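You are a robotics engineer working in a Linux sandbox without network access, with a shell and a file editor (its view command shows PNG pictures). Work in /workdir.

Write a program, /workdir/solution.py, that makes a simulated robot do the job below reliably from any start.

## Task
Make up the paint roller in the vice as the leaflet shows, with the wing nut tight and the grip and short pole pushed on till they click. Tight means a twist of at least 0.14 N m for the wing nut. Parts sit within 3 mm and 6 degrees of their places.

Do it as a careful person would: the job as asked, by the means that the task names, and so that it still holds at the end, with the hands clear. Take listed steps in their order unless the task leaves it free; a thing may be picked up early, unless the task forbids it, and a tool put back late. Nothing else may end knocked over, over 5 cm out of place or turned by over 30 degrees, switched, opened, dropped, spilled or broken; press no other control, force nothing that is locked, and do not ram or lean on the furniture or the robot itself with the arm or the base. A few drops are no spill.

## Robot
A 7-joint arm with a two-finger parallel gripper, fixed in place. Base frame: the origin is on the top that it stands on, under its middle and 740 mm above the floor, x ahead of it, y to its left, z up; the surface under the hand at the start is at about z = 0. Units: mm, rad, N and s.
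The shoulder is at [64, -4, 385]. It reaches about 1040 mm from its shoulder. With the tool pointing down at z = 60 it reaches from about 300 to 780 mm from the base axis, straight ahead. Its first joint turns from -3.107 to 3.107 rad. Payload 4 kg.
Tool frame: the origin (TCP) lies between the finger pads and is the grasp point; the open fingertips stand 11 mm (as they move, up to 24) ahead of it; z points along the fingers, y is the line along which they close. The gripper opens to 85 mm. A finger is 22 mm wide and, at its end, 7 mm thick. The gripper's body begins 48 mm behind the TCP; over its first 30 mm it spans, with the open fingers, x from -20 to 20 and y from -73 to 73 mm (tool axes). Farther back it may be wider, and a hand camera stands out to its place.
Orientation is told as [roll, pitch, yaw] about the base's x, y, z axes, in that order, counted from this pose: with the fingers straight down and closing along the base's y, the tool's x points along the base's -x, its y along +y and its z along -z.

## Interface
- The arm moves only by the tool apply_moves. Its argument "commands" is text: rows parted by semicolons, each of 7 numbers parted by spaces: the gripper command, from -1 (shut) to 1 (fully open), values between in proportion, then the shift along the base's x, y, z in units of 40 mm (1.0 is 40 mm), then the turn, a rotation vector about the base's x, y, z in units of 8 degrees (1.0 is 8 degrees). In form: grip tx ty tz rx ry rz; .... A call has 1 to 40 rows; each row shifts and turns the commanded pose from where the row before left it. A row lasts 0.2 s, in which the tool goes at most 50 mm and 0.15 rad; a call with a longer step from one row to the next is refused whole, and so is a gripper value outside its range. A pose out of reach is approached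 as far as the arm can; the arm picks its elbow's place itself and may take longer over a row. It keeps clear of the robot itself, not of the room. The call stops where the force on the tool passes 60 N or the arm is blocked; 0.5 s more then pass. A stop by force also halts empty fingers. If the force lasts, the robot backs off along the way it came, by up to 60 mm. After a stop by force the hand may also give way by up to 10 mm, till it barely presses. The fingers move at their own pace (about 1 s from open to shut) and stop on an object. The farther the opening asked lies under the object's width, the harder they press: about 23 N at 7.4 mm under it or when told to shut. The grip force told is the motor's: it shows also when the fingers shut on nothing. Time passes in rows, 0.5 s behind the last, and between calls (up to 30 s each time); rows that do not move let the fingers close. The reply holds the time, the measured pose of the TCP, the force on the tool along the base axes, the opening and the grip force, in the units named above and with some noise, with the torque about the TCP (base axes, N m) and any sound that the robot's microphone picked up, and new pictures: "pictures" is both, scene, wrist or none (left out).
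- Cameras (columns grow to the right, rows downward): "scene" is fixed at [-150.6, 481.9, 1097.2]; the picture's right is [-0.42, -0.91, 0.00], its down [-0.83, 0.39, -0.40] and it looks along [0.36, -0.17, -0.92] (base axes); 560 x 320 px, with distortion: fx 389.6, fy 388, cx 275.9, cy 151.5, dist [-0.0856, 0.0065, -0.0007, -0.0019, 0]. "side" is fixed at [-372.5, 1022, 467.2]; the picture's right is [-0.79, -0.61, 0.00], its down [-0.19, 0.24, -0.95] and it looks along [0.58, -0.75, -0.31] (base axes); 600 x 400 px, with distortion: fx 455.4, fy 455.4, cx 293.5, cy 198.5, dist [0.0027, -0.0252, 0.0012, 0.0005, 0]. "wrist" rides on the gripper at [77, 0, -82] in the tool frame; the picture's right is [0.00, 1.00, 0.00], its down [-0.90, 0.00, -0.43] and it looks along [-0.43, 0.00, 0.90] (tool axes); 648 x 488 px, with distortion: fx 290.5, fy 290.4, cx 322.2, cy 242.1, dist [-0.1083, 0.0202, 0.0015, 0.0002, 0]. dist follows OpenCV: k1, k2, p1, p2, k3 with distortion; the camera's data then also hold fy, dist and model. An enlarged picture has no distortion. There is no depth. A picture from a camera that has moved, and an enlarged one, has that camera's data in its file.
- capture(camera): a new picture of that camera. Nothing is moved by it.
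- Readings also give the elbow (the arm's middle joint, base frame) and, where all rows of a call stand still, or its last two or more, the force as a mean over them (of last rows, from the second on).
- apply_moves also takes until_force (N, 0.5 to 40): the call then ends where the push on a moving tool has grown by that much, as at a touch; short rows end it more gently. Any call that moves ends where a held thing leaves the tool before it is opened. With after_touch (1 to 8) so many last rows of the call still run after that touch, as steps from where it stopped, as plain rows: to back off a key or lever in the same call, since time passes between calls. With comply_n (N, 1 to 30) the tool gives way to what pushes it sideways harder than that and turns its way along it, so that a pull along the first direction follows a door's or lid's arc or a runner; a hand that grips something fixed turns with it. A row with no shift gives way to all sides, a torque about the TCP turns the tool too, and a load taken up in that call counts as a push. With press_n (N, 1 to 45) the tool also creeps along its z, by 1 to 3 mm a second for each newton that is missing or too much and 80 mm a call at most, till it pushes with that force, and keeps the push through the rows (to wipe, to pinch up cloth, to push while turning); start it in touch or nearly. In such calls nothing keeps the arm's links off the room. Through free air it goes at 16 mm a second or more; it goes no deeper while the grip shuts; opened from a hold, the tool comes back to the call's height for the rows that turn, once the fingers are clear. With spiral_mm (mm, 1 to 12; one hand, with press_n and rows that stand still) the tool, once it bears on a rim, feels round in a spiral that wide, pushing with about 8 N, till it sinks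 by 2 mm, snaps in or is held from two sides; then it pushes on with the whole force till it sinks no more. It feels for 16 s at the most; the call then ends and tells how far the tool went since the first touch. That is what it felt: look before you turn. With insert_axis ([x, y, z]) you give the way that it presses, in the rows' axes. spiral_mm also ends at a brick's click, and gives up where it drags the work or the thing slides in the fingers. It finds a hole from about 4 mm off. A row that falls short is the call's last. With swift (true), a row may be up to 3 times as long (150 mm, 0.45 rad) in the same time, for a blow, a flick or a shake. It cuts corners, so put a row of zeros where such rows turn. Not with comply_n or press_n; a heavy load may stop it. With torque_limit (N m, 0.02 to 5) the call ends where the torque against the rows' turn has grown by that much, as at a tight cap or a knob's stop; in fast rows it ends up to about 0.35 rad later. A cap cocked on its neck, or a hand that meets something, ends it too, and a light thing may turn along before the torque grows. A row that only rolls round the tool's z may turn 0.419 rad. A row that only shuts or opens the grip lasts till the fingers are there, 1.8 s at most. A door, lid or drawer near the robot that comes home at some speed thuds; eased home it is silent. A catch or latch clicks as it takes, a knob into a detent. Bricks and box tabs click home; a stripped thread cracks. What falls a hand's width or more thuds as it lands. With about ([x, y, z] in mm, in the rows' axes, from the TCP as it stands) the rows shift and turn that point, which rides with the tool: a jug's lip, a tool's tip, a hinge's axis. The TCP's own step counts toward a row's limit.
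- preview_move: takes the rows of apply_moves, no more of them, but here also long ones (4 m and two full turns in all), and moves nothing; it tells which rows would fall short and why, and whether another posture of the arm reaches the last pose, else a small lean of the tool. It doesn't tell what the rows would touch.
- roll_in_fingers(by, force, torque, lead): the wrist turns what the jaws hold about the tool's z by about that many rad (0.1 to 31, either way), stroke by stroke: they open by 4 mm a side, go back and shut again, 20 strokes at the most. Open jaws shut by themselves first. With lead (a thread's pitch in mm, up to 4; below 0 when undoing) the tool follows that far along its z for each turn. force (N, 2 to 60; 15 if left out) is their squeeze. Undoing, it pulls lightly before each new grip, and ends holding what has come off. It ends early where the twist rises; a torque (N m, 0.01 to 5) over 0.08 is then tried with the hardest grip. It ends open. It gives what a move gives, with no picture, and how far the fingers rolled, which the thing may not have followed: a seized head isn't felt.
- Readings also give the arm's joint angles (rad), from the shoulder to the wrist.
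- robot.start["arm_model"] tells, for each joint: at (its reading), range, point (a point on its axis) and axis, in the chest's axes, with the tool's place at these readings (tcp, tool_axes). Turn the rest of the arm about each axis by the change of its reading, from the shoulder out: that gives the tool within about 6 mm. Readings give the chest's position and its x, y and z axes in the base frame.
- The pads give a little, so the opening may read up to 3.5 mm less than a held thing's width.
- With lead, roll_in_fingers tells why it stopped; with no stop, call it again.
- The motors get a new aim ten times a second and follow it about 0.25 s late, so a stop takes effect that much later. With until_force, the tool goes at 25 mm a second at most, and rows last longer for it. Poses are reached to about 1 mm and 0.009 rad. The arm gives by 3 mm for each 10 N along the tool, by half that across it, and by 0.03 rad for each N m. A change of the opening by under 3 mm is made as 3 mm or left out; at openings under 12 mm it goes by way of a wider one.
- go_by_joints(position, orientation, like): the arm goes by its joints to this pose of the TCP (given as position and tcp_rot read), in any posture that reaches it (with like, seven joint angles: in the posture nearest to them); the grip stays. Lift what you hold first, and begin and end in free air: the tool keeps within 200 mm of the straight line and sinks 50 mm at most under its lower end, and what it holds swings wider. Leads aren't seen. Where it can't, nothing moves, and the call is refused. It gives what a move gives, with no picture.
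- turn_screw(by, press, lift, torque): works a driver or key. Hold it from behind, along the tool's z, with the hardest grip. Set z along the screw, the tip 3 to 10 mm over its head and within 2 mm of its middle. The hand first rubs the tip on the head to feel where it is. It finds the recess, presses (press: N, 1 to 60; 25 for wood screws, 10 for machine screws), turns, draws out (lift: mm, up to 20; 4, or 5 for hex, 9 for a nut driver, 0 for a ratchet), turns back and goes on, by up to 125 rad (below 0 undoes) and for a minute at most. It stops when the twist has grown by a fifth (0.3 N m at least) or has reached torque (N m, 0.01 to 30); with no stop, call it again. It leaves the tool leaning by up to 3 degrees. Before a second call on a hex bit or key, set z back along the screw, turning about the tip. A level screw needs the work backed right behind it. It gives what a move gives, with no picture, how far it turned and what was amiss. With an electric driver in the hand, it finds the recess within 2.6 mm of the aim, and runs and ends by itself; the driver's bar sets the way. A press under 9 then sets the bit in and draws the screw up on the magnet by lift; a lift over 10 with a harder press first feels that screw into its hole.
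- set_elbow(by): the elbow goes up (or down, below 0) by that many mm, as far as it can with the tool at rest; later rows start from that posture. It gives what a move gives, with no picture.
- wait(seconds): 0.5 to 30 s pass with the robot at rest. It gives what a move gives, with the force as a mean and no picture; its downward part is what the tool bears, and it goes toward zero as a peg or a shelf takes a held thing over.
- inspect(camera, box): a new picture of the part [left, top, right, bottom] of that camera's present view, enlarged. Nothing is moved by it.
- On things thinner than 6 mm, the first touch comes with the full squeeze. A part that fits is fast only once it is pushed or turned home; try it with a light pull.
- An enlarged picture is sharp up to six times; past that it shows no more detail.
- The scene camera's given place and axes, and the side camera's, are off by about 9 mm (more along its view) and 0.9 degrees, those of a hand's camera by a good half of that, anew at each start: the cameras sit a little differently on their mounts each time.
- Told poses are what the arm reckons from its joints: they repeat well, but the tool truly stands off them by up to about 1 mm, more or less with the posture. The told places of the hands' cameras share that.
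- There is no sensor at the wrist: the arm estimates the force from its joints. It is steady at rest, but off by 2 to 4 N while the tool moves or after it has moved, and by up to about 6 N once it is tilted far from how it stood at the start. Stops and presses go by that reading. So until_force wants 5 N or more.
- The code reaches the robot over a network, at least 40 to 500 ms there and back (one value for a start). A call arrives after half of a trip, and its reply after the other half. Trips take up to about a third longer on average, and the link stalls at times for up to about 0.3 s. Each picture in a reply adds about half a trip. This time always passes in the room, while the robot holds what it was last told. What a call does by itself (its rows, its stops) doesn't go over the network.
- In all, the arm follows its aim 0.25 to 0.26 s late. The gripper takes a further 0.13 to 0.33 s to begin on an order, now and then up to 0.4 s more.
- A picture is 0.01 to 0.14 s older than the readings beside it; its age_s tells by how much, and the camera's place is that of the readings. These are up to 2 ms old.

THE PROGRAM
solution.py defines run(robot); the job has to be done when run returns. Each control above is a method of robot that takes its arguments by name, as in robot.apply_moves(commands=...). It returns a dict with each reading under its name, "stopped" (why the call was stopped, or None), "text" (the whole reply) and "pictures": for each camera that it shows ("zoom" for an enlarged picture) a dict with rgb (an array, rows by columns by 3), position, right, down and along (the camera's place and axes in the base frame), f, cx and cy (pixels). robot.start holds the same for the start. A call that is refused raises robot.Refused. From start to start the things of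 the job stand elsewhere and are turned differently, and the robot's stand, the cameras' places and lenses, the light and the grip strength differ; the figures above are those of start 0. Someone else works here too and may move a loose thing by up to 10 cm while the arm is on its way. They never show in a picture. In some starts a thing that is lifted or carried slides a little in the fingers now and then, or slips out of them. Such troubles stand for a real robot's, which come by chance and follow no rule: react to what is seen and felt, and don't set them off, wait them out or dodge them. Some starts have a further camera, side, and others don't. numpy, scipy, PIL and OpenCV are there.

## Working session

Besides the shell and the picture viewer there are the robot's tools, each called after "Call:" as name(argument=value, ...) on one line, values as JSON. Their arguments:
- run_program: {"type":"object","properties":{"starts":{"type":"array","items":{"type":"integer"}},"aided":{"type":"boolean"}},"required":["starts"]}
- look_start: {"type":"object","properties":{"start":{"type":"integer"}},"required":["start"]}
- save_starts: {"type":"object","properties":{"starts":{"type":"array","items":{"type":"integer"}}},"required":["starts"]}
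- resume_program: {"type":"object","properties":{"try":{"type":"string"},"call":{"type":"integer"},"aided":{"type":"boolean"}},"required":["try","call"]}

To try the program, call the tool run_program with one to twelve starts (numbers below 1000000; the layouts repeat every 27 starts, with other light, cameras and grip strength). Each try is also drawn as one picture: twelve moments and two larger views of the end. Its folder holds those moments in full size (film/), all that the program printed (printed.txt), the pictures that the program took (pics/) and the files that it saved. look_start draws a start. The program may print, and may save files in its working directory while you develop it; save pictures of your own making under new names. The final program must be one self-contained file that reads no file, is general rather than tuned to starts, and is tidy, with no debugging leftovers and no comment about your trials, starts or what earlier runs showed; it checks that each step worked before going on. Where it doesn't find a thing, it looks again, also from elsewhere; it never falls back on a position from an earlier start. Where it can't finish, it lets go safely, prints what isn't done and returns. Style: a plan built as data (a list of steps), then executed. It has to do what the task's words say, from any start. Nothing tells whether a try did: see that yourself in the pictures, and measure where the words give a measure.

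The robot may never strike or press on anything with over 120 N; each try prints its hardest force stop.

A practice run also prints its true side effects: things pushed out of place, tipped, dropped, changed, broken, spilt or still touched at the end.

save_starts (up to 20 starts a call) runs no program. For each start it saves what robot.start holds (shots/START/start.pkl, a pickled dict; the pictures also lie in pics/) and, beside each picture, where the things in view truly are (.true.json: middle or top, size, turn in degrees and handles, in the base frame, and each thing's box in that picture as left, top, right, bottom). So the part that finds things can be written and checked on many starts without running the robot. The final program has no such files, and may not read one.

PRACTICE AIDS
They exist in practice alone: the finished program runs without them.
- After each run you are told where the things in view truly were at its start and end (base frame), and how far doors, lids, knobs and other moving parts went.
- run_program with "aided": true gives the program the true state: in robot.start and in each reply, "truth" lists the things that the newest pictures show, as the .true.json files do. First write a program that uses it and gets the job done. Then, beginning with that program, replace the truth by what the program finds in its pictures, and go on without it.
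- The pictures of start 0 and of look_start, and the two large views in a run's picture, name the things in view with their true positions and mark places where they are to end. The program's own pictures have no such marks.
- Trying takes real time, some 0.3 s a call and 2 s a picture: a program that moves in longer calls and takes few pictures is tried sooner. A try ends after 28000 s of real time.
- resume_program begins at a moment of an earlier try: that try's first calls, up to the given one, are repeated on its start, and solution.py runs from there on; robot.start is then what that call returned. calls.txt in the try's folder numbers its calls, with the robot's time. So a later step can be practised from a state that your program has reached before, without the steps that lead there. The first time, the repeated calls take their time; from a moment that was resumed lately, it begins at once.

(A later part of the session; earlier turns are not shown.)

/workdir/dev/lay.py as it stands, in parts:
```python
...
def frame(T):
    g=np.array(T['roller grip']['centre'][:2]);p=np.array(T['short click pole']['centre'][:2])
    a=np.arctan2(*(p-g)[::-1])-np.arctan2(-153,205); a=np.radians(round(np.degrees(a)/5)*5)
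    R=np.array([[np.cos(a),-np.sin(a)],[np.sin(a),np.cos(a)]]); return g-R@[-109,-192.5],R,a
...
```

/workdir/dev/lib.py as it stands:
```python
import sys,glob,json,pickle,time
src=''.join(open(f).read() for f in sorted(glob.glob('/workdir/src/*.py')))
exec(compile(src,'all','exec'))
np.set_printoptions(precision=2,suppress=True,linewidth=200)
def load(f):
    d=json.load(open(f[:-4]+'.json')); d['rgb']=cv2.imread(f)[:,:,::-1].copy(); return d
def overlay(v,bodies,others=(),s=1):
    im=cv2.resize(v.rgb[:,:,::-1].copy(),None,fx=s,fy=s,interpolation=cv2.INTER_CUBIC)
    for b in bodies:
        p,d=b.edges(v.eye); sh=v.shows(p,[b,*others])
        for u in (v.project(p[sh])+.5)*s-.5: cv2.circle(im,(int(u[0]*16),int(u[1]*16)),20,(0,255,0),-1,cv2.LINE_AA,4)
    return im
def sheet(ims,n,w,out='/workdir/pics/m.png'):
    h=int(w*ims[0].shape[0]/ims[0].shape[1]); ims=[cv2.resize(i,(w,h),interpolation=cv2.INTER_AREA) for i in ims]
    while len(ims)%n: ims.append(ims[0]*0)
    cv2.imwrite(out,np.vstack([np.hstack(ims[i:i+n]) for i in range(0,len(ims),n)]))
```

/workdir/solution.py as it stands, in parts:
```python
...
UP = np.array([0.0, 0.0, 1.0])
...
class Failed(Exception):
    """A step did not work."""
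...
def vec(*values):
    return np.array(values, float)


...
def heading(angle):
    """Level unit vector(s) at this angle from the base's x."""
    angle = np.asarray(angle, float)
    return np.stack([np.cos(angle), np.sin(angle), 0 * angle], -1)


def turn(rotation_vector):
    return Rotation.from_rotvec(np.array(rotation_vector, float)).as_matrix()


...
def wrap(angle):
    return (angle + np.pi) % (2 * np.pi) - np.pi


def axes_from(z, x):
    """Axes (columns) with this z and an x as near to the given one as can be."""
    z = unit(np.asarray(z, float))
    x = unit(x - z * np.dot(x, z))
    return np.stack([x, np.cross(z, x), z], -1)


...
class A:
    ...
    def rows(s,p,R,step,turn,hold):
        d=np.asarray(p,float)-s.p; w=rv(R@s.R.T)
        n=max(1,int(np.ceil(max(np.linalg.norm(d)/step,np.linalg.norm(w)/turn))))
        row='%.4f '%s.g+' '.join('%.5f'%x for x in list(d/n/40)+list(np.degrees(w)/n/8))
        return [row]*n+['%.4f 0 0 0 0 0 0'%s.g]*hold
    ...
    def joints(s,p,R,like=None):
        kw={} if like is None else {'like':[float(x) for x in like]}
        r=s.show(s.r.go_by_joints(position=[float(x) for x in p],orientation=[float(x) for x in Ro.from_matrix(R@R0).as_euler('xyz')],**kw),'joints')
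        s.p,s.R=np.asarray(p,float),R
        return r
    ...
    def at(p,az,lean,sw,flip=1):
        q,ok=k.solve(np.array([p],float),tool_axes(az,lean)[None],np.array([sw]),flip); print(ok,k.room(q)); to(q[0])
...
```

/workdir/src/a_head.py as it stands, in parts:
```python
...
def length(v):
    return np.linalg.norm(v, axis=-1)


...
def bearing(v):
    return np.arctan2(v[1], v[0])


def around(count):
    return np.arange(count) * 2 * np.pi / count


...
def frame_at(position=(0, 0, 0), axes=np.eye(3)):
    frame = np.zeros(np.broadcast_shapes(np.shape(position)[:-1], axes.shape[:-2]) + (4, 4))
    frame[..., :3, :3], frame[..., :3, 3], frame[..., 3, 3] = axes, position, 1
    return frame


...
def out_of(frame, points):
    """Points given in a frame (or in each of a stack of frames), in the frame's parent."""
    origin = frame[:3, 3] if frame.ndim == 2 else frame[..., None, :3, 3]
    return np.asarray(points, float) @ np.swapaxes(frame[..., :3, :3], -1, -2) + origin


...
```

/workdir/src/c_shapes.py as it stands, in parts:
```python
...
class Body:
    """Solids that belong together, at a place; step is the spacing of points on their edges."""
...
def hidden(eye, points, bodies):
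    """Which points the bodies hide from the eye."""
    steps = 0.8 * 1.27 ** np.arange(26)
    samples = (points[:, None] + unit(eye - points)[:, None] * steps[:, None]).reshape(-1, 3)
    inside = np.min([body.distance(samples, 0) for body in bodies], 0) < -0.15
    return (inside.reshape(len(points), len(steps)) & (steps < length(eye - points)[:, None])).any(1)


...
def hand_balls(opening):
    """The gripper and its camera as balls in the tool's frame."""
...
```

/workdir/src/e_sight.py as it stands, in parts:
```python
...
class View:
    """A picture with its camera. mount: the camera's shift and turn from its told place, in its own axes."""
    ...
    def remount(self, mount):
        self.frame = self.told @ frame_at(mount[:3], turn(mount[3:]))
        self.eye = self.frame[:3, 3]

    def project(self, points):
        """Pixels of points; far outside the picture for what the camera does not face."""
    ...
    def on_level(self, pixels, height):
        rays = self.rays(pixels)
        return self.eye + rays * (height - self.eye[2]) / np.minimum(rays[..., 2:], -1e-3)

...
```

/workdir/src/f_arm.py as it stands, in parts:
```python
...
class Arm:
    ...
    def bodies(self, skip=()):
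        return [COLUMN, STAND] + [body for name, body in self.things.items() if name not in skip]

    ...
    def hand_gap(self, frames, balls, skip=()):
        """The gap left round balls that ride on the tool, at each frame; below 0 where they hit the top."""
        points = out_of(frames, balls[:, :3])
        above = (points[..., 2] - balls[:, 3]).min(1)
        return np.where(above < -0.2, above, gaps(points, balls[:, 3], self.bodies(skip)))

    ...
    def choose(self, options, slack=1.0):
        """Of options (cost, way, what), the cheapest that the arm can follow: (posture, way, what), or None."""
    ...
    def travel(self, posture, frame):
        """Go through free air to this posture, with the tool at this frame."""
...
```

```bash
cd /workdir; cat > src/h_eyes.py <<'E'


# ---------------------------------------------------------------- looking with the hand's camera

SIGHT = turn(0.14 * Y)


class Eyes:
    """Takes the hand's camera to where it sees a place, and takes pictures."""

    def __init__(self, arm):
        self.arm, self.mount = arm, np.zeros(6)
        self.camera = inverse(arm.measured) @ View(arm.robot.start["pictures"]["wrist"]).told
        self.wide = View(arm.robot.start["pictures"]["wrist"])

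    def view(self, reply, name):
        balls = hand_balls(self.arm.width)
        balls = balls[balls[:, 2] > -80]
        return View(reply["pictures"][name], self.mount, np.c_[out_of(self.arm.measured, balls[:, :3]), balls[:, 3] + 1])

    def picture(self):
        self.wide = self.view(self.arm.robot.capture(camera="wrist"), "wrist")
        return self.wide

    def zoom(self, points, margin=6.0):
        """An enlarged picture of these points and the margin round them."""
        view = self.wide
        view.told = self.arm.measured @ self.camera
        view.remount(self.mount)
        size = vec(*view.rgb.shape[1::-1])
        pixels = np.clip(view.project(points), 0, size)
        low, high = pixels.min(0), pixels.max(0)
        border = margin * view.lens[0, 0] / length(points - view.eye).min()
        half = size / 2 * np.clip(((high - low + 2 * border) / size).max(), 1 / 6, 1)
        middle = np.clip((low + high) / 2, half, size - half)
        corners = np.r_[middle - half, middle + half].round().astype(int).tolist()
        return self.view(self.arm.robot.inspect(camera="wrist", box=corners), "zoom")

    def face(self, target, distance, tilt, side, azimuth=None, wanted=None, skip=()):
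        """Look at the target from about this distance, tilt off the vertical and side; azimuth: the tool's own turn.

        wanted: points that no body but those in skip should hide."""
        arm, options = self.arm, []
        azimuths = around(8) + side if azimuth is None else azimuth + vec(0, 0.3, -0.3, 0.8, -0.8, np.pi)
        for farther, steeper, aside in itertools.product((0, 60, 140), (0, -0.25, 0.25), around(8)):
            toward = -UP * np.cos(tilt + steeper) - heading(side + aside) * np.sin(tilt + steeper)
            eye = target - toward * (distance + farther)
            cost = farther / 80 + 4 * abs(steeper) + 3 * abs(wrap(aside)) * np.sin(tilt)
            if wanted is not None:
                cost += 10 * hidden(eye, wanted, arm.bodies(skip)).mean()
            for angle in azimuths:
                axes = axes_from(toward, heading(angle)) @ SIGHT
                turned = 0 if azimuth is None else 2 * abs(wrap(angle - azimuth))
                options.append((cost + turned, [frame_at(eye - axes @ self.camera[:3, 3], axes)], None))
        options.sort(key=lambda option: option[0])
        for first in range(0, len(options), 48):
            batch = options[first:first + 48]
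            room = arm.hand_gap(np.array([way[0] for _, way, _ in batch]), arm.balls())
            found = arm.choose([option for option, gap in zip(batch, room) if gap > 20], 0.6)
            if found:
                arm.travel(found[0], found[1][0])
                return arm.rows([], 2)
        raise Failed("there is no place to look from")
E
cat > dev/collect1.py <<'E'

import pickle,time
def blue_spot(views):
    votes = np.zeros((100, 100), np.float32)
    for view in views:
        blue = (view.tones[..., 1] < -0.05) & (view.tones[..., 1] + view.tones[..., 2] < -0.15)
        if blue.any():
            points = view.on_level(np.argwhere(blue)[:, ::-1], 15)
            areas = (length(points - view.eye) / view.lens[0, 0]) ** 2 * (length(points) < 850)
            votes += np.histogram2d(*points.T[:2], 100, [(-1000, 1000)] * 2, weights=areas)[0]
    cell = np.array(np.unravel_index(cv2.GaussianBlur(votes, (0, 0), 2).argmax(), votes.shape))
    near = np.argwhere(votes > 0)
    near = near[length(near - cell) < 4]
    weights = votes[tuple(near.T)]
    return (vec(*(np.average(near, 0, weights) * 20 - 990), 15) if weights.sum() > 1000 else None)

def run(robot):
    t0=time.time()
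    things={'unknown':Body((box((-1500,1500),(-1500,1500),(0,270)),),frame=np.eye(4))}
    arm=Arm(robot,things); eyes=Eyes(arm)
    spot=blue_spot([View(p) for p in robot.start['pictures'].values()]); print(spot)
    eyes.face(spot,450,0.1,bearing(-spot))
    v=eyes.picture(); spot=blue_spot([v]); print(spot); z=eyes.zoom(spot[None],170)
    both=Body(VICE.solids+WIRE.solids,6.0)
    res=[fit(both.at(frame_at(spot*[1,1,0],turn(a*UP))@frame_at((0,40,0))),[z],(15,15,8,0,0,.2),(14,10,7,5,3,2,1.5)) for a in around(24)]
    res.sort(key=lambda r:-r[1]); print([(round(s,2),round(np.degrees(bearing(b.frame[:,0])))) for b,s in res[:6]],res[0][0].frame[:3,3],time.time()-t0)
    B=res[0][0].frame; yaw=bearing(B[:,0]); views=[v,z]
    things['room']=Body((box((325,900),(-1500,1500),(0,1500)),box((-1500,900),(-1500,-710),(0,1500))),frame=B)
    for k,a in enumerate(around(10)):
        target=out_of(B,vec(20,20,0)+heading(a)*vec(50,200,0))
        eyes.face(target,480+50*(k%2),0.25,yaw+2*a,a+yaw); views.append(eyes.picture()); print(k,arm.reply['t'],arm.joints.round(2),round(time.time()-t0,1))
    pickle.dump(dict(B=B,views=[dict(rgb=v.rgb,told=v.told,lens=v.lens,dist=v.dist,hand=v.hand) for v in views],truth=arm.reply.get('truth')),open('survey.pkl','wb'))
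E
cat src/*.py dev/collect1.py > solution.py
```

```text
(no output)
```

Call:
run_program(starts=[0,1])

```text
start 0: the program ran to its end; ended at 85 s after 43 calls; force stops 0; side effects: none; picture: runs/017_start0/film.png
truly, at the start (base frame, mm): spacer bush middle [139.0, 374.0, 5.0], turned 126.0 degrees; roller hub middle [117.0, 487.0, 14.0], turned 20.0 degrees; fleece sleeve middle [263.0, 502.0, 75.0], turned 23.0 degrees; roller hub middle [146.0, 638.0, 14.0], turned 127.0 degrees; wing nut middle [358.0, 379.0, 7.0], turned -168.0 degrees; roller grip middle [151.0, 258.0, 30.0], turned -177.0 degrees; short click pole middle [356.0, 105.0, 30.0], turned -180.0 degrees; leaflet middle [503.0, 301.0, 133.0], turned -89.0 degrees
truly, at the end (base frame, mm): spacer bush middle [139.0, 374.0, 5.0], turned 126.0 degrees; roller hub middle [117.0, 487.0, 14.0], turned 20.0 degrees; fleece sleeve middle [263.0, 502.0, 75.0], turned 23.0 degrees; roller hub middle [146.0, 638.0, 14.0], turned 127.0 degrees; wing nut middle [358.0, 379.0, 7.0], turned -168.0 degrees; roller grip middle [151.0, 258.0, 30.0], turned -177.0 degrees; short click pole middle [356.0, 105.0, 30.0], turned -180.0 degrees; leaflet middle [503.0, 301.0, 133.0], turned -89.0 degrees
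[248.12305278 411.20406834  15.        ]
[252.06714697 416.29296898  15.        ]
[(0.47, 0), (0.41, 1), (0.32, -180), (0.28, -177), (0.25, 170), (0.24, -15)] [255.18750215 454.59300454  -9.58560092] 4.833415269851685
0 19.6 [ 0.97  0.68  0.02  0.95 -0.1   1.57 -0.95] 8.2
1 23.5 [ 1.25  0.61 -0.03  0.94  0.09  1.48 -0.64] 9.7
2 28.1 [ 1.48  1.02 -0.    0.35  0.26  1.76 -0.17] 11.3
3 34.8 [ 1.    0.45 -0.6   1.4   0.43  1.1   0.25] 13.8
4 42.4 [ 0.86  0.48  0.    1.47 -0.39  1.11  1.84] 16.3
5 47.2 [ 0.68  0.56 -0.06  1.17 -0.3   1.54  2.47] 18.3
6 52.7 [ 1.23  0.76 -0.06  0.91  0.12  1.77  2.48] 20.1
7 57.0 [ 1.08  0.53 -0.55  1.26  0.42  1.71  2.77] 21.5
8 72.0 [ 0.1   0.23 -1.46  1.97 -2.63 -1.18  0.11] 25.9
9 84.4 [ 0.8   0.06 -0.02  1.74 -0.08  1.2  -1.41] 29.5

start 1: the program ran to its end; ended at 104 s after 48 calls; force stops 0; side effects: none; picture: runs/017_start1/film.png
truly, at the start (base frame, mm): 
truly, at the end (base frame, mm): 
[452.91674477  -9.06528211  15.        ]
[456.47966831 -26.67637489  15.        ]
[(0.54, 45), (0.53, 45), (0.32, -135), (0.31, -135), (0.29, 39), (0.22, -130)] [431.77994091   5.02547734  -3.79424609] 7.063003778457642
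0 32.7 [ 0.23  0.4  -0.03  1.41  0.07  1.42  0.52] 10.7
1 41.1 [-0.72  0.16 -1.62  1.78  0.32  1.36  0.44] 13.5
2 49.8 [-2.05  0.44 -2.68  2.27  0.2   1.03  1.33] 16.6
3 57.2 [-1.54  0.24 -1.52  1.85 -0.07  1.38  2.73] 18.9
4 64.2 [-0.51  0.85 -1.23  1.31  0.5   1.73  2.68] 21.1
5 83.5 [ 0.18  0.26  0.01  1.47  0.08  1.52 -2.53] 26.2
6 86.8 [ 0.45  0.3   0.01  1.72  0.38  1.22 -2.35] 27.8
7 95.5 [-0.44  0.17  0.02  1.62 -0.18  1.2  -0.58] 30.4
8 100.0 [-0.52  0.36 -0.03  1.53 -0.25  1.2   0.1 ] 32.3
9 104.0 [-0.24  0.62 -0.03  0.91 -0.09  1.72  0.37] 33.9
```

Call:
run_program(starts=[2,3,4,5,6,7,8,9,10,11,12,13], aided=true)

```text
start 2: the program ran to its end; ended at 90 s after 43 calls; force stops 0; side effects: none; picture: runs/018_start2/film.png
truly, at the start (base frame, mm): spacer bush middle [68.0, 421.0, 5.0], turned 136.0 degrees; roller hub middle [192.0, 515.0, 14.0], turned 88.0 degrees; fleece sleeve middle [413.0, 606.0, 75.0], turned 39.0 degrees; roller hub middle [214.0, 709.0, 14.0], turned 71.0 degrees; wing nut middle [273.0, 630.0, 7.0], turned 129.0 degrees; roller grip middle [201.0, 308.0, 30.0], turned -177.0 degrees; short click pole middle [406.0, 155.0, 30.0], turned 180.0 degrees; leaflet middle [558.0, 337.0, 133.0], turned -87.0 degrees
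truly, at the end (base frame, mm): spacer bush middle [68.0, 421.0, 5.0], turned 136.0 degrees; roller hub middle [192.0, 515.0, 14.0], turned 88.0 degrees; fleece sleeve middle [413.0, 606.0, 75.0], turned 39.0 degrees; roller hub middle [214.0, 709.0, 14.0], turned 71.0 degrees; wing nut middle [273.0, 630.0, 7.0], turned 129.0 degrees; roller grip middle [201.0, 308.0, 30.0], turned -177.0 degrees; short click pole middle [406.0, 155.0, 30.0], turned 180.0 degrees; leaflet middle [558.0, 337.0, 133.0], turned -87.0 degrees
[314.17055216 459.29353068  15.        ]
[314.20327486 468.79383424  15.        ]
[(0.44, 0), (0.44, 0), (0.32, -2), (0.3, -180), (0.26, -170), (0.23, 90)] [315.01737535 510.31001623  -4.27772626] 9.48481011390686
0 28.7 [ 0.86  0.55 -0.02  1.21 -0.14  1.27 -0.84] 14.6
1 34.5 [ 1.19  0.9  -0.04  0.38  0.11  1.75 -0.56] 18.2
2 38.8 [ 1.41  0.75 -0.02  0.92  0.28  1.26 -0.2 ] 20.8
3 43.7 [ 1.26  0.55 -0.06  1.13  0.12  1.15  0.57] 24.0
4 50.0 [ 0.82  0.66 -0.05  1.13 -0.34  1.24  1.76] 27.3
5 54.5 [ 0.7   0.79 -0.05  0.73 -0.3   1.74  2.39] 30.2
6 58.4 [ 0.96  0.67 -0.04  0.98 -0.03  1.62  2.78] 33.4
7 62.6 [ 1.12  0.69 -0.44  0.94  0.46  1.83  2.92] 37.1
8 77.1 [ 0.47  0.31 -0.99  1.78 -2.61 -1.2   0.24] 43.7
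9 89.1 [ 0.8   0.24  0.    1.5  -0.09  1.26 -1.41] 49.5

start 3: the program ran to its end; ended at 76 s after 41 calls; force stops 0; side effects: none; picture: runs/018_start3/film.png
truly, at the start (base frame, mm): spacer bush middle [172.0, 530.0, 5.0], turned -102.0 degrees; roller hub middle [170.0, 655.0, 14.0], turned 159.0 degrees; fleece sleeve middle [376.0, 538.0, 75.0], turned 19.0 degrees; roller hub middle [388.0, 711.0, 14.0], turned 94.0 degrees; wing nut middle [379.0, 381.0, 7.0], turned -11.0 degrees; roller grip middle [201.0, 308.0, 30.0], turned -177.0 degrees; short click pole middle [406.0, 155.0, 30.0], turned -180.0 degrees; leaflet middle [549.0, 339.0, 133.0], turned -91.0 degrees
truly, at the end (base frame, mm): spacer bush middle [172.0, 530.0, 5.0], turned -102.0 degrees; roller hub middle [170.0, 655.0, 14.0], turned 159.0 degrees; fleece sleeve middle [376.0, 538.0, 75.0], turned 19.0 degrees; roller hub middle [388.0, 711.0, 14.0], turned 94.0 degrees; wing nut middle [379.0, 381.0, 7.0], turned -11.0 degrees; roller grip middle [201.0, 308.0, 30.0], turned -177.0 degrees; short click pole middle [406.0, 155.0, 30.0], turned -180.0 degrees; leaflet middle [549.0, 339.0, 133.0], turned -91.0 degrees
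[315.12085494 466.42935272  15.        ]
[307.95271888 457.95702515  15.        ]
[(0.57, 1), (0.57, 1), (0.32, -178), (0.28, -176), (0.28, -14), (0.23, 153)] [310.32289654 497.89348505  -5.87351441] 5.826520681381226
0 18.7 [ 0.92  0.94 -0.02  0.43 -0.07  1.84 -0.94] 9.9
1 22.5 [ 1.19  0.82 -0.04  0.54  0.11  1.67 -0.56] 12.6
2 26.4 [ 1.42  0.7  -0.01  1.02  0.28  1.21 -0.21] 15.7
3 31.4 [ 1.26  0.52 -0.06  1.2   0.11  1.12  0.58] 18.3
4 37.5 [ 0.83  0.64 -0.01  1.18 -0.37  1.23  1.82] 22.6
5 41.9 [ 0.69  0.76 -0.06  0.79 -0.3   1.72  2.42] 25.2
6 45.6 [ 0.93  0.64 -0.07  1.04 -0.    1.6   2.78] 27.8
7 49.7 [ 1.11  0.65 -0.45  1.02  0.45  1.79  2.91] 30.6
8 64.0 [ 0.37  0.29 -1.09  1.82 -2.6  -1.18  0.25] 37.8
9 75.9 [ 0.75  0.22 -0.04  1.53 -0.08  1.25 -1.38] 43.8

start 4: the program crashed; ended at 7 s after 5 calls; force stops 0; side effects: none; picture: runs/018_start4/film.png
truly, at the start (base frame, mm): spacer bush middle [417.0, 269.0, 5.0], turned -98.0 degrees; roller hub middle [181.0, -19.0, 14.0], turned -46.0 degrees; fleece sleeve middle [362.0, 166.0, 75.0], turned -68.0 degrees; roller hub middle [189.0, 148.0, 14.0], turned 98.0 degrees; wing nut middle [511.0, 63.0, 7.0], turned -93.0 degrees; roller grip middle [419.0, -136.0, 30.0], turned -132.0 degrees; short click pole middle [672.0, -98.0, 30.0], turned -135.0 degrees
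truly, at the end (base frame, mm): spacer bush middle [417.0, 269.0, 5.0], turned -98.0 degrees; roller hub middle [181.0, -19.0, 14.0], turned -46.0 degrees; fleece sleeve middle [362.0, 166.0, 75.0], turned -68.0 degrees; roller hub middle [189.0, 148.0, 14.0], turned 98.0 degrees; wing nut middle [511.0, 63.0, 7.0], turned -93.0 degrees; roller grip middle [419.0, -136.0, 30.0], turned -132.0 degrees; short click pole middle [672.0, -98.0, 30.0], turned -135.0 degrees
[-149.49683554 -150.35223549   15.        ]
None
Traceback (most recent call last):
  File "solution.py", line 731, in run
    v=eyes.picture(); spot=blue_spot([v]); print(spot); z=eyes.zoom(spot[None],170)
                                                                    ~~~~^^^^^^
TypeError: 'NoneType' object is not subscriptable

start 5: the program ran to its end; ended at 71 s after 42 calls; force stops 0; side effects: none; picture: runs/018_start5/film.png
truly, at the start (base frame, mm): spacer bush middle [351.0, 547.0, 5.0], turned 132.0 degrees; roller hub middle [399.0, 479.0, 14.0], turned -67.0 degrees; fleece sleeve middle [226.0, 458.0, 75.0], turned -96.0 degrees; roller hub middle [298.0, 628.0, 14.0], turned 73.0 degrees; wing nut middle [298.0, 519.0, 7.0], turned -88.0 degrees; roller grip middle [201.0, 208.0, 30.0], turned -177.0 degrees; short click pole middle [406.0, 55.0, 30.0], turned -180.0 degrees; leaflet middle [562.0, 288.0, 133.0], turned -90.0 degrees
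truly, at the end (base frame, mm): spacer bush middle [351.0, 547.0, 5.0], turned 132.0 degrees; roller hub middle [399.0, 479.0, 14.0], turned -67.0 degrees; fleece sleeve middle [226.0, 458.0, 75.0], turned -96.0 degrees; roller hub middle [298.0, 628.0, 14.0], turned 73.0 degrees; wing nut middle [298.0, 519.0, 7.0], turned -88.0 degrees; roller grip middle [201.0, 208.0, 30.0], turned -177.0 degrees; short click pole middle [406.0, 55.0, 30.0], turned -180.0 degrees; leaflet middle [562.0, 288.0, 133.0], turned -90.0 degrees
[301.64228564 357.68016738  15.        ]
[308.51994341 365.28599401  15.        ]
[(0.58, 0), (0.37, -179), (0.35, -15), (0.35, 5), (0.3, -90), (0.29, 90)] [311.37717367 403.08282932   1.85827585] 7.615437984466553
0 16.7 [ 0.83  0.67  0.02  0.95 -0.09  1.61 -0.81] 12.4
1 19.5 [ 1.12  0.53 -0.02  1.05  0.08  1.44 -0.51] 15.3
2 22.7 [ 1.38  0.82 -0.02  0.71  0.26  1.58 -0.12] 17.7
3 27.2 [ 0.73  0.37 -0.71  1.5   0.38  1.07  0.4 ] 21.1
4 34.3 [ 0.67  0.48 -0.05  1.43 -0.37  1.19  1.95] 25.4
5 38.0 [ 0.54  0.59 -0.06  1.08 -0.29  1.64  2.58] 27.9
6 42.0 [ 1.11  0.67 -0.05  1.03  0.15  1.71  2.59] 30.0
7 45.3 [ 0.87  0.45 -0.62  1.37  0.44  1.67  2.89] 31.8
8 65.4 [-0.66  0.17 -1.89  2.01  0.43  1.12 -2.67] 37.8
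9 70.8 [-0.41  0.23 -1.22  1.66  0.14  1.26 -1.44] 40.0

start 6: the program ran to its end; ended at 64 s after 39 calls; force stops 0; side effects: none; picture: runs/018_start6/film.png
truly, at the start (base frame, mm): spacer bush middle [34.0, 506.0, 5.0], turned 17.0 degrees; roller hub middle [132.0, 688.0, 14.0], turned -65.0 degrees; fleece sleeve middle [356.0, 687.0, 75.0], turned -123.0 degrees; roller hub middle [146.0, 606.0, 14.0], turned 118.0 degrees; wing nut middle [124.0, 536.0, 7.0], turned 21.0 degrees; roller grip middle [101.0, 308.0, 30.0], turned -177.0 degrees; short click pole middle [306.0, 155.0, 30.0], turned -180.0 degrees; leaflet middle [440.0, 327.0, 133.0], turned -90.0 degrees
truly, at the end (base frame, mm): spacer bush middle [34.0, 506.0, 5.0], turned 17.0 degrees; roller hub middle [132.0, 688.0, 14.0], turned -65.0 degrees; fleece sleeve middle [356.0, 687.0, 75.0], turned -123.0 degrees; roller hub middle [146.0, 606.0, 14.0], turned 118.0 degrees; wing nut middle [124.0, 536.0, 7.0], turned 21.0 degrees; roller grip middle [101.0, 308.0, 30.0], turned -177.0 degrees; short click pole middle [306.0, 155.0, 30.0], turned -180.0 degrees; leaflet middle [440.0, 327.0, 133.0], turned -90.0 degrees
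[207.28720442 457.08310533  15.        ]
[209.66011175 466.85455889  15.        ]
[(0.51, 0), (0.51, 0), (0.33, -180), (0.29, 179), (0.28, -8), (0.23, -175)] [2.12920387e+02 5.07757348e+02 8.85177416e-02] 5.923253059387207
0 17.1 [ 1.05  0.76 -0.03  0.78 -0.08  1.65 -1.08] 12.5
1 20.2 [ 1.35  0.75 -0.03  0.66  0.11  1.63 -0.72] 15.0
2 23.8 [ 1.42  0.75 -0.38  0.98  0.58  1.34 -0.5 ] 18.0
3 27.9 [ 1.2   0.55 -0.52  1.2   0.46  1.21  0.19] 21.3
4 34.2 [ 0.96  0.51 -0.06  1.38 -0.34  1.1   1.67] 25.4
5 38.2 [ 0.81  0.57 -0.06  1.11 -0.32  1.54  2.34] 27.4
6 41.0 [ 1.1   0.53 -0.06  1.21 -0.04  1.52  2.62] 29.5
7 44.4 [ 1.26  0.64 -0.48  1.03  0.41  1.83  2.72] 31.5
8 57.8 [ 0.59  0.28 -1.16  1.83 -2.62 -1.27 -0.03] 35.7
9 63.7 [-0.04  0.45 -1.53  1.64 -2.66 -1.33  0.98] 38.1

start 7: the program ran to its end; ended at 78 s after 42 calls; force stops 0; side effects: none; picture: runs/018_start7/film.png
truly, at the start (base frame, mm): spacer bush middle [185.0, 374.0, 5.0], turned 160.0 degrees; roller hub middle [505.0, 634.0, 14.0], turned 91.0 degrees; fleece sleeve middle [406.0, 405.0, 75.0], turned 97.0 degrees; roller hub middle [404.0, 555.0, 14.0], turned 116.0 degrees; wing nut middle [304.0, 621.0, 7.0], turned 126.0 degrees; roller grip middle [201.0, 208.0, 30.0], turned -177.0 degrees; short click pole middle [406.0, 55.0, 30.0], turned 180.0 degrees; leaflet middle [564.0, 234.0, 133.0], turned -91.0 degrees
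truly, at the end (base frame, mm): spacer bush middle [185.0, 374.0, 5.0], turned 160.0 degrees; roller hub middle [505.0, 634.0, 14.0], turned 91.0 degrees; fleece sleeve middle [406.0, 405.0, 75.0], turned 97.0 degrees; roller hub middle [404.0, 555.0, 14.0], turned 116.0 degrees; wing nut middle [304.0, 621.0, 7.0], turned 126.0 degrees; roller grip middle [201.0, 208.0, 30.0], turned -177.0 degrees; short click pole middle [406.0, 55.0, 30.0], turned 180.0 degrees; leaflet middle [564.0, 234.0, 133.0], turned -91.0 degrees
[310.31711276 362.30797618  15.        ]
[303.09692153 362.29948934  15.        ]
[(0.46, 0), (0.29, -180), (0.29, 6), (0.27, -10), (0.23, 90), (0.23, 171)] [306.25312709 399.59192887  10.36286298] 5.348581314086914
0 17.8 [ 0.83  0.64  0.    0.96 -0.08  1.61 -0.83] 9.5
1 21.1 [ 1.12  0.52 -0.02  1.04  0.08  1.46 -0.52] 12.7
2 24.7 [ 1.39  0.81 -0.01  0.7   0.25  1.6  -0.12] 15.0
3 29.9 [ 0.73  0.36 -0.73  1.48  0.39  1.1   0.39] 18.9
4 37.7 [ 0.67  0.46 -0.05  1.44 -0.37  1.2   1.94] 23.5
5 42.0 [ 0.57  0.56 -0.    1.09 -0.31  1.66  2.59] 26.8
6 46.7 [ 1.11  0.66 -0.07  1.03  0.16  1.73  2.58] 30.0
7 50.6 [ 0.86  0.44 -0.64  1.36  0.44  1.7   2.87] 33.3
8 71.7 [-0.74  0.18 -2.    2.    0.43  1.16 -2.69] 41.9
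9 77.9 [-0.48  0.23 -1.3   1.65  0.14  1.3  -1.45] 45.9

start 8: the program ran to its end; ended at 77 s after 39 calls; force stops 0; side effects: none; picture: runs/018_start8/film.png
truly, at the start (base frame, mm): spacer bush middle [464.0, 668.0, 5.0], turned 72.0 degrees; roller hub middle [235.0, 570.0, 14.0], turned -63.0 degrees; fleece sleeve middle [408.0, 401.0, 75.0], turned -168.0 degrees; roller hub middle [312.0, 646.0, 14.0], turned 116.0 degrees; wing nut middle [65.0, 478.0, 7.0], turned -162.0 degrees; roller grip middle [201.0, 308.0, 30.0], turned -177.0 degrees; short click pole middle [406.0, 155.0, 30.0], turned -180.0 degrees
truly, at the end (base frame, mm): spacer bush middle [464.0, 668.0, 5.0], turned 72.0 degrees; roller hub middle [235.0, 570.0, 14.0], turned -63.0 degrees; fleece sleeve middle [408.0, 401.0, 75.0], turned -168.0 degrees; roller hub middle [312.0, 646.0, 14.0], turned 116.0 degrees; wing nut middle [65.0, 478.0, 7.0], turned -162.0 degrees; roller grip middle [201.0, 308.0, 30.0], turned -177.0 degrees; short click pole middle [406.0, 155.0, 30.0], turned -180.0 degrees; leaflet middle [559.0, 330.0, 133.0], turned -90.0 degrees
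[304.38463939 454.65354198  15.        ]
[317.16926317 447.00546721  15.        ]
[(0.43, 0), (0.41, 0), (0.28, -180), (0.26, -5), (0.23, -172), (0.21, 103)] [317.8481868  487.92499933   7.45661336] 11.482420444488525
0 26.6 [ 0.91  0.94 -0.01  0.39 -0.08  1.88 -0.94] 14.7
1 29.9 [ 1.17  0.8  -0.03  0.53  0.1   1.69 -0.55] 16.5
2 33.5 [ 1.39  0.68 -0.04  1.03  0.3   1.23 -0.21] 18.2
3 38.1 [ 1.24  0.49 -0.06  1.18  0.1   1.16  0.59] 20.1
4 43.9 [ 0.81  0.62 -0.01  1.16 -0.37  1.28  1.82] 22.5
5 47.8 [ 0.67  0.75 -0.06  0.76 -0.3   1.75  2.42] 24.2
6 51.1 [ 0.93  0.62 -0.03  1.03 -0.03  1.62  2.82] 25.8
7 54.7 [ 1.09  0.63 -0.44  1.02  0.44  1.8   2.94] 27.4
8 72.9 [ 0.87  0.09  0.06  1.8  -0.02  1.1  -2.05] 32.2
9 77.1 [ 0.76  0.21  0.01  1.51 -0.1   1.29 -1.36] 33.9

start 9: the program ran to its end; ended at 89 s after 50 calls; force stops 0; side effects: none; picture: runs/018_start9/film.png
truly, at the start (base frame, mm): spacer bush middle [440.0, 277.0, 5.0], turned 83.0 degrees; roller hub middle [314.0, 296.0, 14.0], turned -137.0 degrees; fleece sleeve middle [406.0, 98.0, 75.0], turned 160.0 degrees; roller hub middle [249.0, 378.0, 14.0], turned 122.0 degrees; wing nut middle [278.0, 501.0, 7.0], turned 83.0 degrees; roller grip middle [201.0, 8.0, 30.0], turned -177.0 degrees; short click pole middle [406.0, -145.0, 30.0], turned -180.0 degrees; leaflet middle [559.0, 21.0, 133.0], turned -88.0 degrees
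truly, at the end (base frame, mm): spacer bush middle [440.0, 277.0, 5.0], turned 83.0 degrees; roller hub middle [314.0, 296.0, 14.0], turned -137.0 degrees; fleece sleeve middle [406.0, 98.0, 75.0], turned 160.0 degrees; roller hub middle [249.0, 378.0, 14.0], turned 122.0 degrees; wing nut middle [278.0, 501.0, 7.0], turned 83.0 degrees; roller grip middle [201.0, 8.0, 30.0], turned -177.0 degrees; short click pole middle [406.0, -145.0, 30.0], turned -180.0 degrees; leaflet middle [559.0, 21.0, 133.0], turned -88.0 degrees
[300.9086234 168.4289186  15.       ]
[303.7622107  171.74418638  15.        ]
[(0.43, 0), (0.42, 0), (0.31, -180), (0.25, 90), (0.2, -89), (0.2, -168)] [307.06662779 209.68320855   5.79430286] 7.6515891551971436
0 23.3 [ 0.54  0.34  0.01  1.47 -0.06  1.42 -0.52] 11.9
1 27.6 [ 1.02  0.56 -0.02  0.98  0.13  1.71 -0.4 ] 13.9
2 31.6 [ 0.83  0.41 -0.71  1.54  0.53  1.32 -0.38] 15.6
3 40.8 [-0.92  0.22 -2.09  1.94  0.26  1.01  0.66] 19.1
4 47.9 [-0.3   0.36 -0.84  1.75 -0.11  1.16  2.07] 21.5
5 52.0 [-0.18  0.46 -0.64  1.38 -0.02  1.6   2.74] 23.2
6 56.6 [ 0.43  0.55 -0.52  1.38  0.3   1.65  2.78] 25.1
7 62.9 [-0.29  0.42 -1.8   1.86  0.56  1.69  2.76] 27.1
8 82.0 [-2.27  0.49 -2.79  2.26  0.3   1.14 -1.91] 32.4
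9 88.3 [-1.74  0.19 -1.9   1.8   0.03  1.34 -0.79] 34.4

start 10: the program ran to its end; ended at 73 s after 41 calls; force stops 0; side effects: none; picture: runs/018_start10/film.png
truly, at the start (base frame, mm): spacer bush middle [479.0, 160.0, 5.0], turned 23.0 degrees; roller hub middle [753.0, 78.0, 14.0], turned 0.0 degrees; fleece sleeve middle [395.0, 289.0, 75.0], turned -70.0 degrees; roller hub middle [636.0, 196.0, 14.0], turned 26.0 degrees; wing nut middle [440.0, 32.0, 7.0], turned 171.0 degrees; roller grip middle [359.0, 75.0, 30.0], turned 138.0 degrees; short click pole middle [397.0, -178.0, 30.0], turned 135.0 degrees
truly, at the end (base frame, mm): spacer bush middle [479.0, 160.0, 5.0], turned 23.0 degrees; roller hub middle [753.0, 78.0, 14.0], turned 0.0 degrees; fleece sleeve middle [395.0, 289.0, 75.0], turned -70.0 degrees; roller hub middle [636.0, 196.0, 14.0], turned 26.0 degrees; wing nut middle [440.0, 32.0, 7.0], turned 171.0 degrees; roller grip middle [359.0, 75.0, 30.0], turned 138.0 degrees; short click pole middle [397.0, -178.0, 30.0], turned 135.0 degrees; leaflet middle [615.0, -176.0, 133.0], turned -133.0 degrees
[540.64755411 110.12506894  15.        ]
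[541.46061843 106.18940588  15.        ]
[(0.48, -45), (0.48, -45), (0.28, 135), (0.25, -50), (0.23, 130), (0.22, 144)] [568.78966167 133.83063712   6.93162245] 11.829050064086914
0 21.6 [ 0.08  0.83 -0.    0.62 -0.08  1.76 -0.88] 16.5
1 24.6 [ 0.36  0.69 -0.01  0.74  0.07  1.59 -0.52] 18.6
2 27.8 [ 0.58  0.6  -0.03  1.17  0.29  1.16 -0.2 ] 21.6
3 32.1 [ 0.42  0.42 -0.04  1.3   0.08  1.11  0.63] 24.6
4 37.6 [-0.05  0.57 -0.05  1.25 -0.35  1.25  1.87] 27.7
5 41.3 [-0.17  0.71 -0.05  0.85 -0.3   1.73  2.49] 29.5
6 45.5 [ 0.35  0.83 -0.03  0.71  0.15  1.87  2.61] 31.9
7 48.7 [ 0.15  0.55 -0.51  1.14  0.42  1.74  2.7 ] 33.7
8 67.1 [ 0.38  0.05  0.01  1.9   0.25  1.09 -2.52] 39.1
9 73.3 [-0.07  0.17  0.04  1.56 -0.11  1.29 -1.27] 41.4

start 11: the program ran to its end; ended at 74 s after 39 calls; force stops 0; side effects: none; picture: runs/018_start11/film.png
truly, at the start (base frame, mm): 
truly, at the end (base frame, mm): 
[307.35559726 425.58898175  15.        ]
[299.90553462 416.00607646  15.        ]
[(0.44, 0), (0.44, 0), (0.38, -2), (0.29, -179), (0.21, -172), (0.18, 79)] [300.08100024 455.62416905   5.37864829] 10.940550088882446
0 24.3 [ 0.89  0.77 -0.    0.74 -0.09  1.7  -0.91] 15.3
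1 27.3 [ 1.18  0.66 -0.01  0.8   0.08  1.57 -0.56] 17.9
2 30.8 [ 1.19  0.64 -0.45  1.18  0.57  1.23 -0.41] 21.0
3 35.0 [ 0.92  0.47 -0.61  1.32  0.42  1.15  0.36] 24.1
4 41.3 [ 0.76  0.54 -0.06  1.32 -0.35  1.2   1.83] 26.9
5 45.1 [ 0.64  0.65 -0.05  0.97 -0.3   1.67  2.48] 28.8
6 49.4 [ 1.17  0.81 -0.06  0.76  0.15  1.85  2.55] 31.0
7 52.6 [ 1.02  0.55 -0.53  1.18  0.44  1.75  2.87] 32.8
8 70.3 [ 0.81  0.01  0.02  1.89 -0.02  1.09 -2.02] 37.8
9 74.3 [ 0.74  0.13  0.02  1.61 -0.1   1.27 -1.33] 39.4

start 12: the program crashed; ended at 12 s after 8 calls; force stops 1, the hardest at 60 N; side effects: none; picture: runs/018_start12/film.png
truly, at the start (base frame, mm): 
truly, at the end (base frame, mm): 
[252.14975326 359.1839417   15.        ]
[-114.18240448  129.83820041   15.        ]
[(0.33, -142), (0.33, -19), (0.33, 55), (0.33, -30), (0.33, 12), (0.32, 0)] [-92.44648289  90.82481929  -1.76450906] 4.893995761871338
Traceback (most recent call last):
  File "solution.py", line 739, in run
    eyes.face(target,480+50*(k%2),0.25,yaw+2*a,a+yaw); views.append(eyes.picture()); print(k,arm.reply['t'],arm.joints.round(2),round(time.time()-t0,1))
    ~~~~~~~~~^^^^^^^^^^^^^^^^^^^^^^^^^^^^^^^^^^^^^^^^
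  File "solution.py", line 706, in face
    arm.travel(found[0], found[1][0])
    ~~~~~~~~~~^^^^^^^^^^^^^^^^^^^^^^^
  File "solution.py", line 605, in travel
    self.expect_arrival()
    ~~~~~~~~~~~~~~~~~~~^^
  File "solution.py", line 618, in expect_arrival
    raise Failed(f"a move ended early: {self.reply['stopped'] or 'out of reach'}")
<run_path>.Failed: a move ended early: the force on the tool passed its limit at 60 N (the readings are from after the stop); the commanded pose is now the measured one

start 13: the program ran to its end; ended at 78 s after 43 calls; force stops 0; side effects: none; picture: runs/018_start13/film.png
truly, at the start (base frame, mm): spacer bush middle [228.0, 439.0, 5.0], turned -32.0 degrees; roller hub middle [212.0, 367.0, 14.0], turned -63.0 degrees; fleece sleeve middle [432.0, 640.0, 75.0], turned 63.0 degrees; roller hub middle [271.0, 593.0, 14.0], turned 130.0 degrees; wing nut middle [339.0, 525.0, 7.0], turned -80.0 degrees; roller grip middle [201.0, 208.0, 30.0], turned -177.0 degrees; short click pole middle [406.0, 55.0, 30.0], turned -180.0 degrees
truly, at the end (base frame, mm): spacer bush middle [228.0, 439.0, 5.0], turned -32.0 degrees; roller hub middle [212.0, 367.0, 14.0], turned -63.0 degrees; fleece sleeve middle [432.0, 640.0, 75.0], turned 63.0 degrees; roller hub middle [271.0, 593.0, 14.0], turned 130.0 degrees; wing nut middle [339.0, 525.0, 7.0], turned -80.0 degrees; roller grip middle [201.0, 208.0, 30.0], turned -177.0 degrees; short click pole middle [406.0, 55.0, 30.0], turned -180.0 degrees; leaflet middle [554.0, 290.0, 133.0], turned -89.0 degrees
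[312.96667275 363.06587394  15.        ]
[310.03285085 360.95250996  15.        ]
[(0.46, 1), (0.46, 0), (0.27, 179), (0.25, -13), (0.23, -170), (0.22, 117)] [311.24117307 398.75376108   5.4618453 ] 6.903616189956665
0 18.9 [ 0.82  0.66 -0.    0.95 -0.08  1.61 -0.81] 10.8
1 22.1 [ 1.12  0.52 -0.02  1.05  0.08  1.45 -0.5 ] 12.4
2 25.7 [ 1.39  0.81 -0.01  0.73  0.25  1.57 -0.12] 14.1
3 30.9 [ 0.72  0.37 -0.74  1.5   0.39  1.08  0.4 ] 16.5
4 38.6 [ 0.67  0.47 -0.05  1.43 -0.37  1.21  1.97] 19.2
5 42.7 [ 0.54  0.58 -0.05  1.08 -0.29  1.66  2.59] 20.9
6 47.3 [ 1.1   0.67 -0.07  1.03  0.16  1.72  2.59] 22.8
7 51.1 [ 0.86  0.44 -0.62  1.37  0.44  1.68  2.89] 24.4
8 72.0 [-0.73  0.17 -1.95  2.01  0.43  1.13 -2.64] 29.5
9 77.8 [-0.44  0.23 -1.24  1.66  0.13  1.27 -1.42] 31.6
```

```bash
cd /workdir; cat >> dev/lib.py <<'E'
def views_of(f):
    d=pickle.load(open(f,'rb')); out=[]
    for v in d['views']:
        T=v['told']; K=v['lens']
        out.append(View(dict(rgb=v['rgb'],position=T[:3,3],right=T[:3,0],down=T[:3,1],along=T[:3,2],f=K[0,0],fy=K[1,1],cx=K[0,2],cy=K[1,2],dist=v['dist']),hand=v['hand']))
    return d,out
SURV={int(f.split('start')[1].split('/')[0]):f for f in sorted(glob.glob('/workdir/runs/*/survey.pkl'))}
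E
cat > dev/t9.py <<'E'
exec(open('dev/lib.py').read())
ims=[]
for s in (1,8,11):
    d,V=views_of(SURV[s]); ims+=[V[k].rgb[:,:,::-1] for k in (1,2,4,6,9)]
ims+=[cv2.imread(f) for f in sorted(glob.glob('runs/018_start12/pics/*wrist.png'))[1:2]+['runs/018_start4/pics/000_scene.png','runs/018_start4/pics/000_side.png']+sorted(glob.glob('runs/018_start12/film/*'))[-2:]]
sheet(ims,5,390)
E
python3 dev/t9.py; ls runs/018_start12/film
```

```text
00_0s.png
01_0s.png
02_0s.png
03_8s.png
04_8s.png
05_8s.png
06_8s.png
07_8s.png
08_8s.png
09_12s.png
10_12s.png
11_12s.png
```

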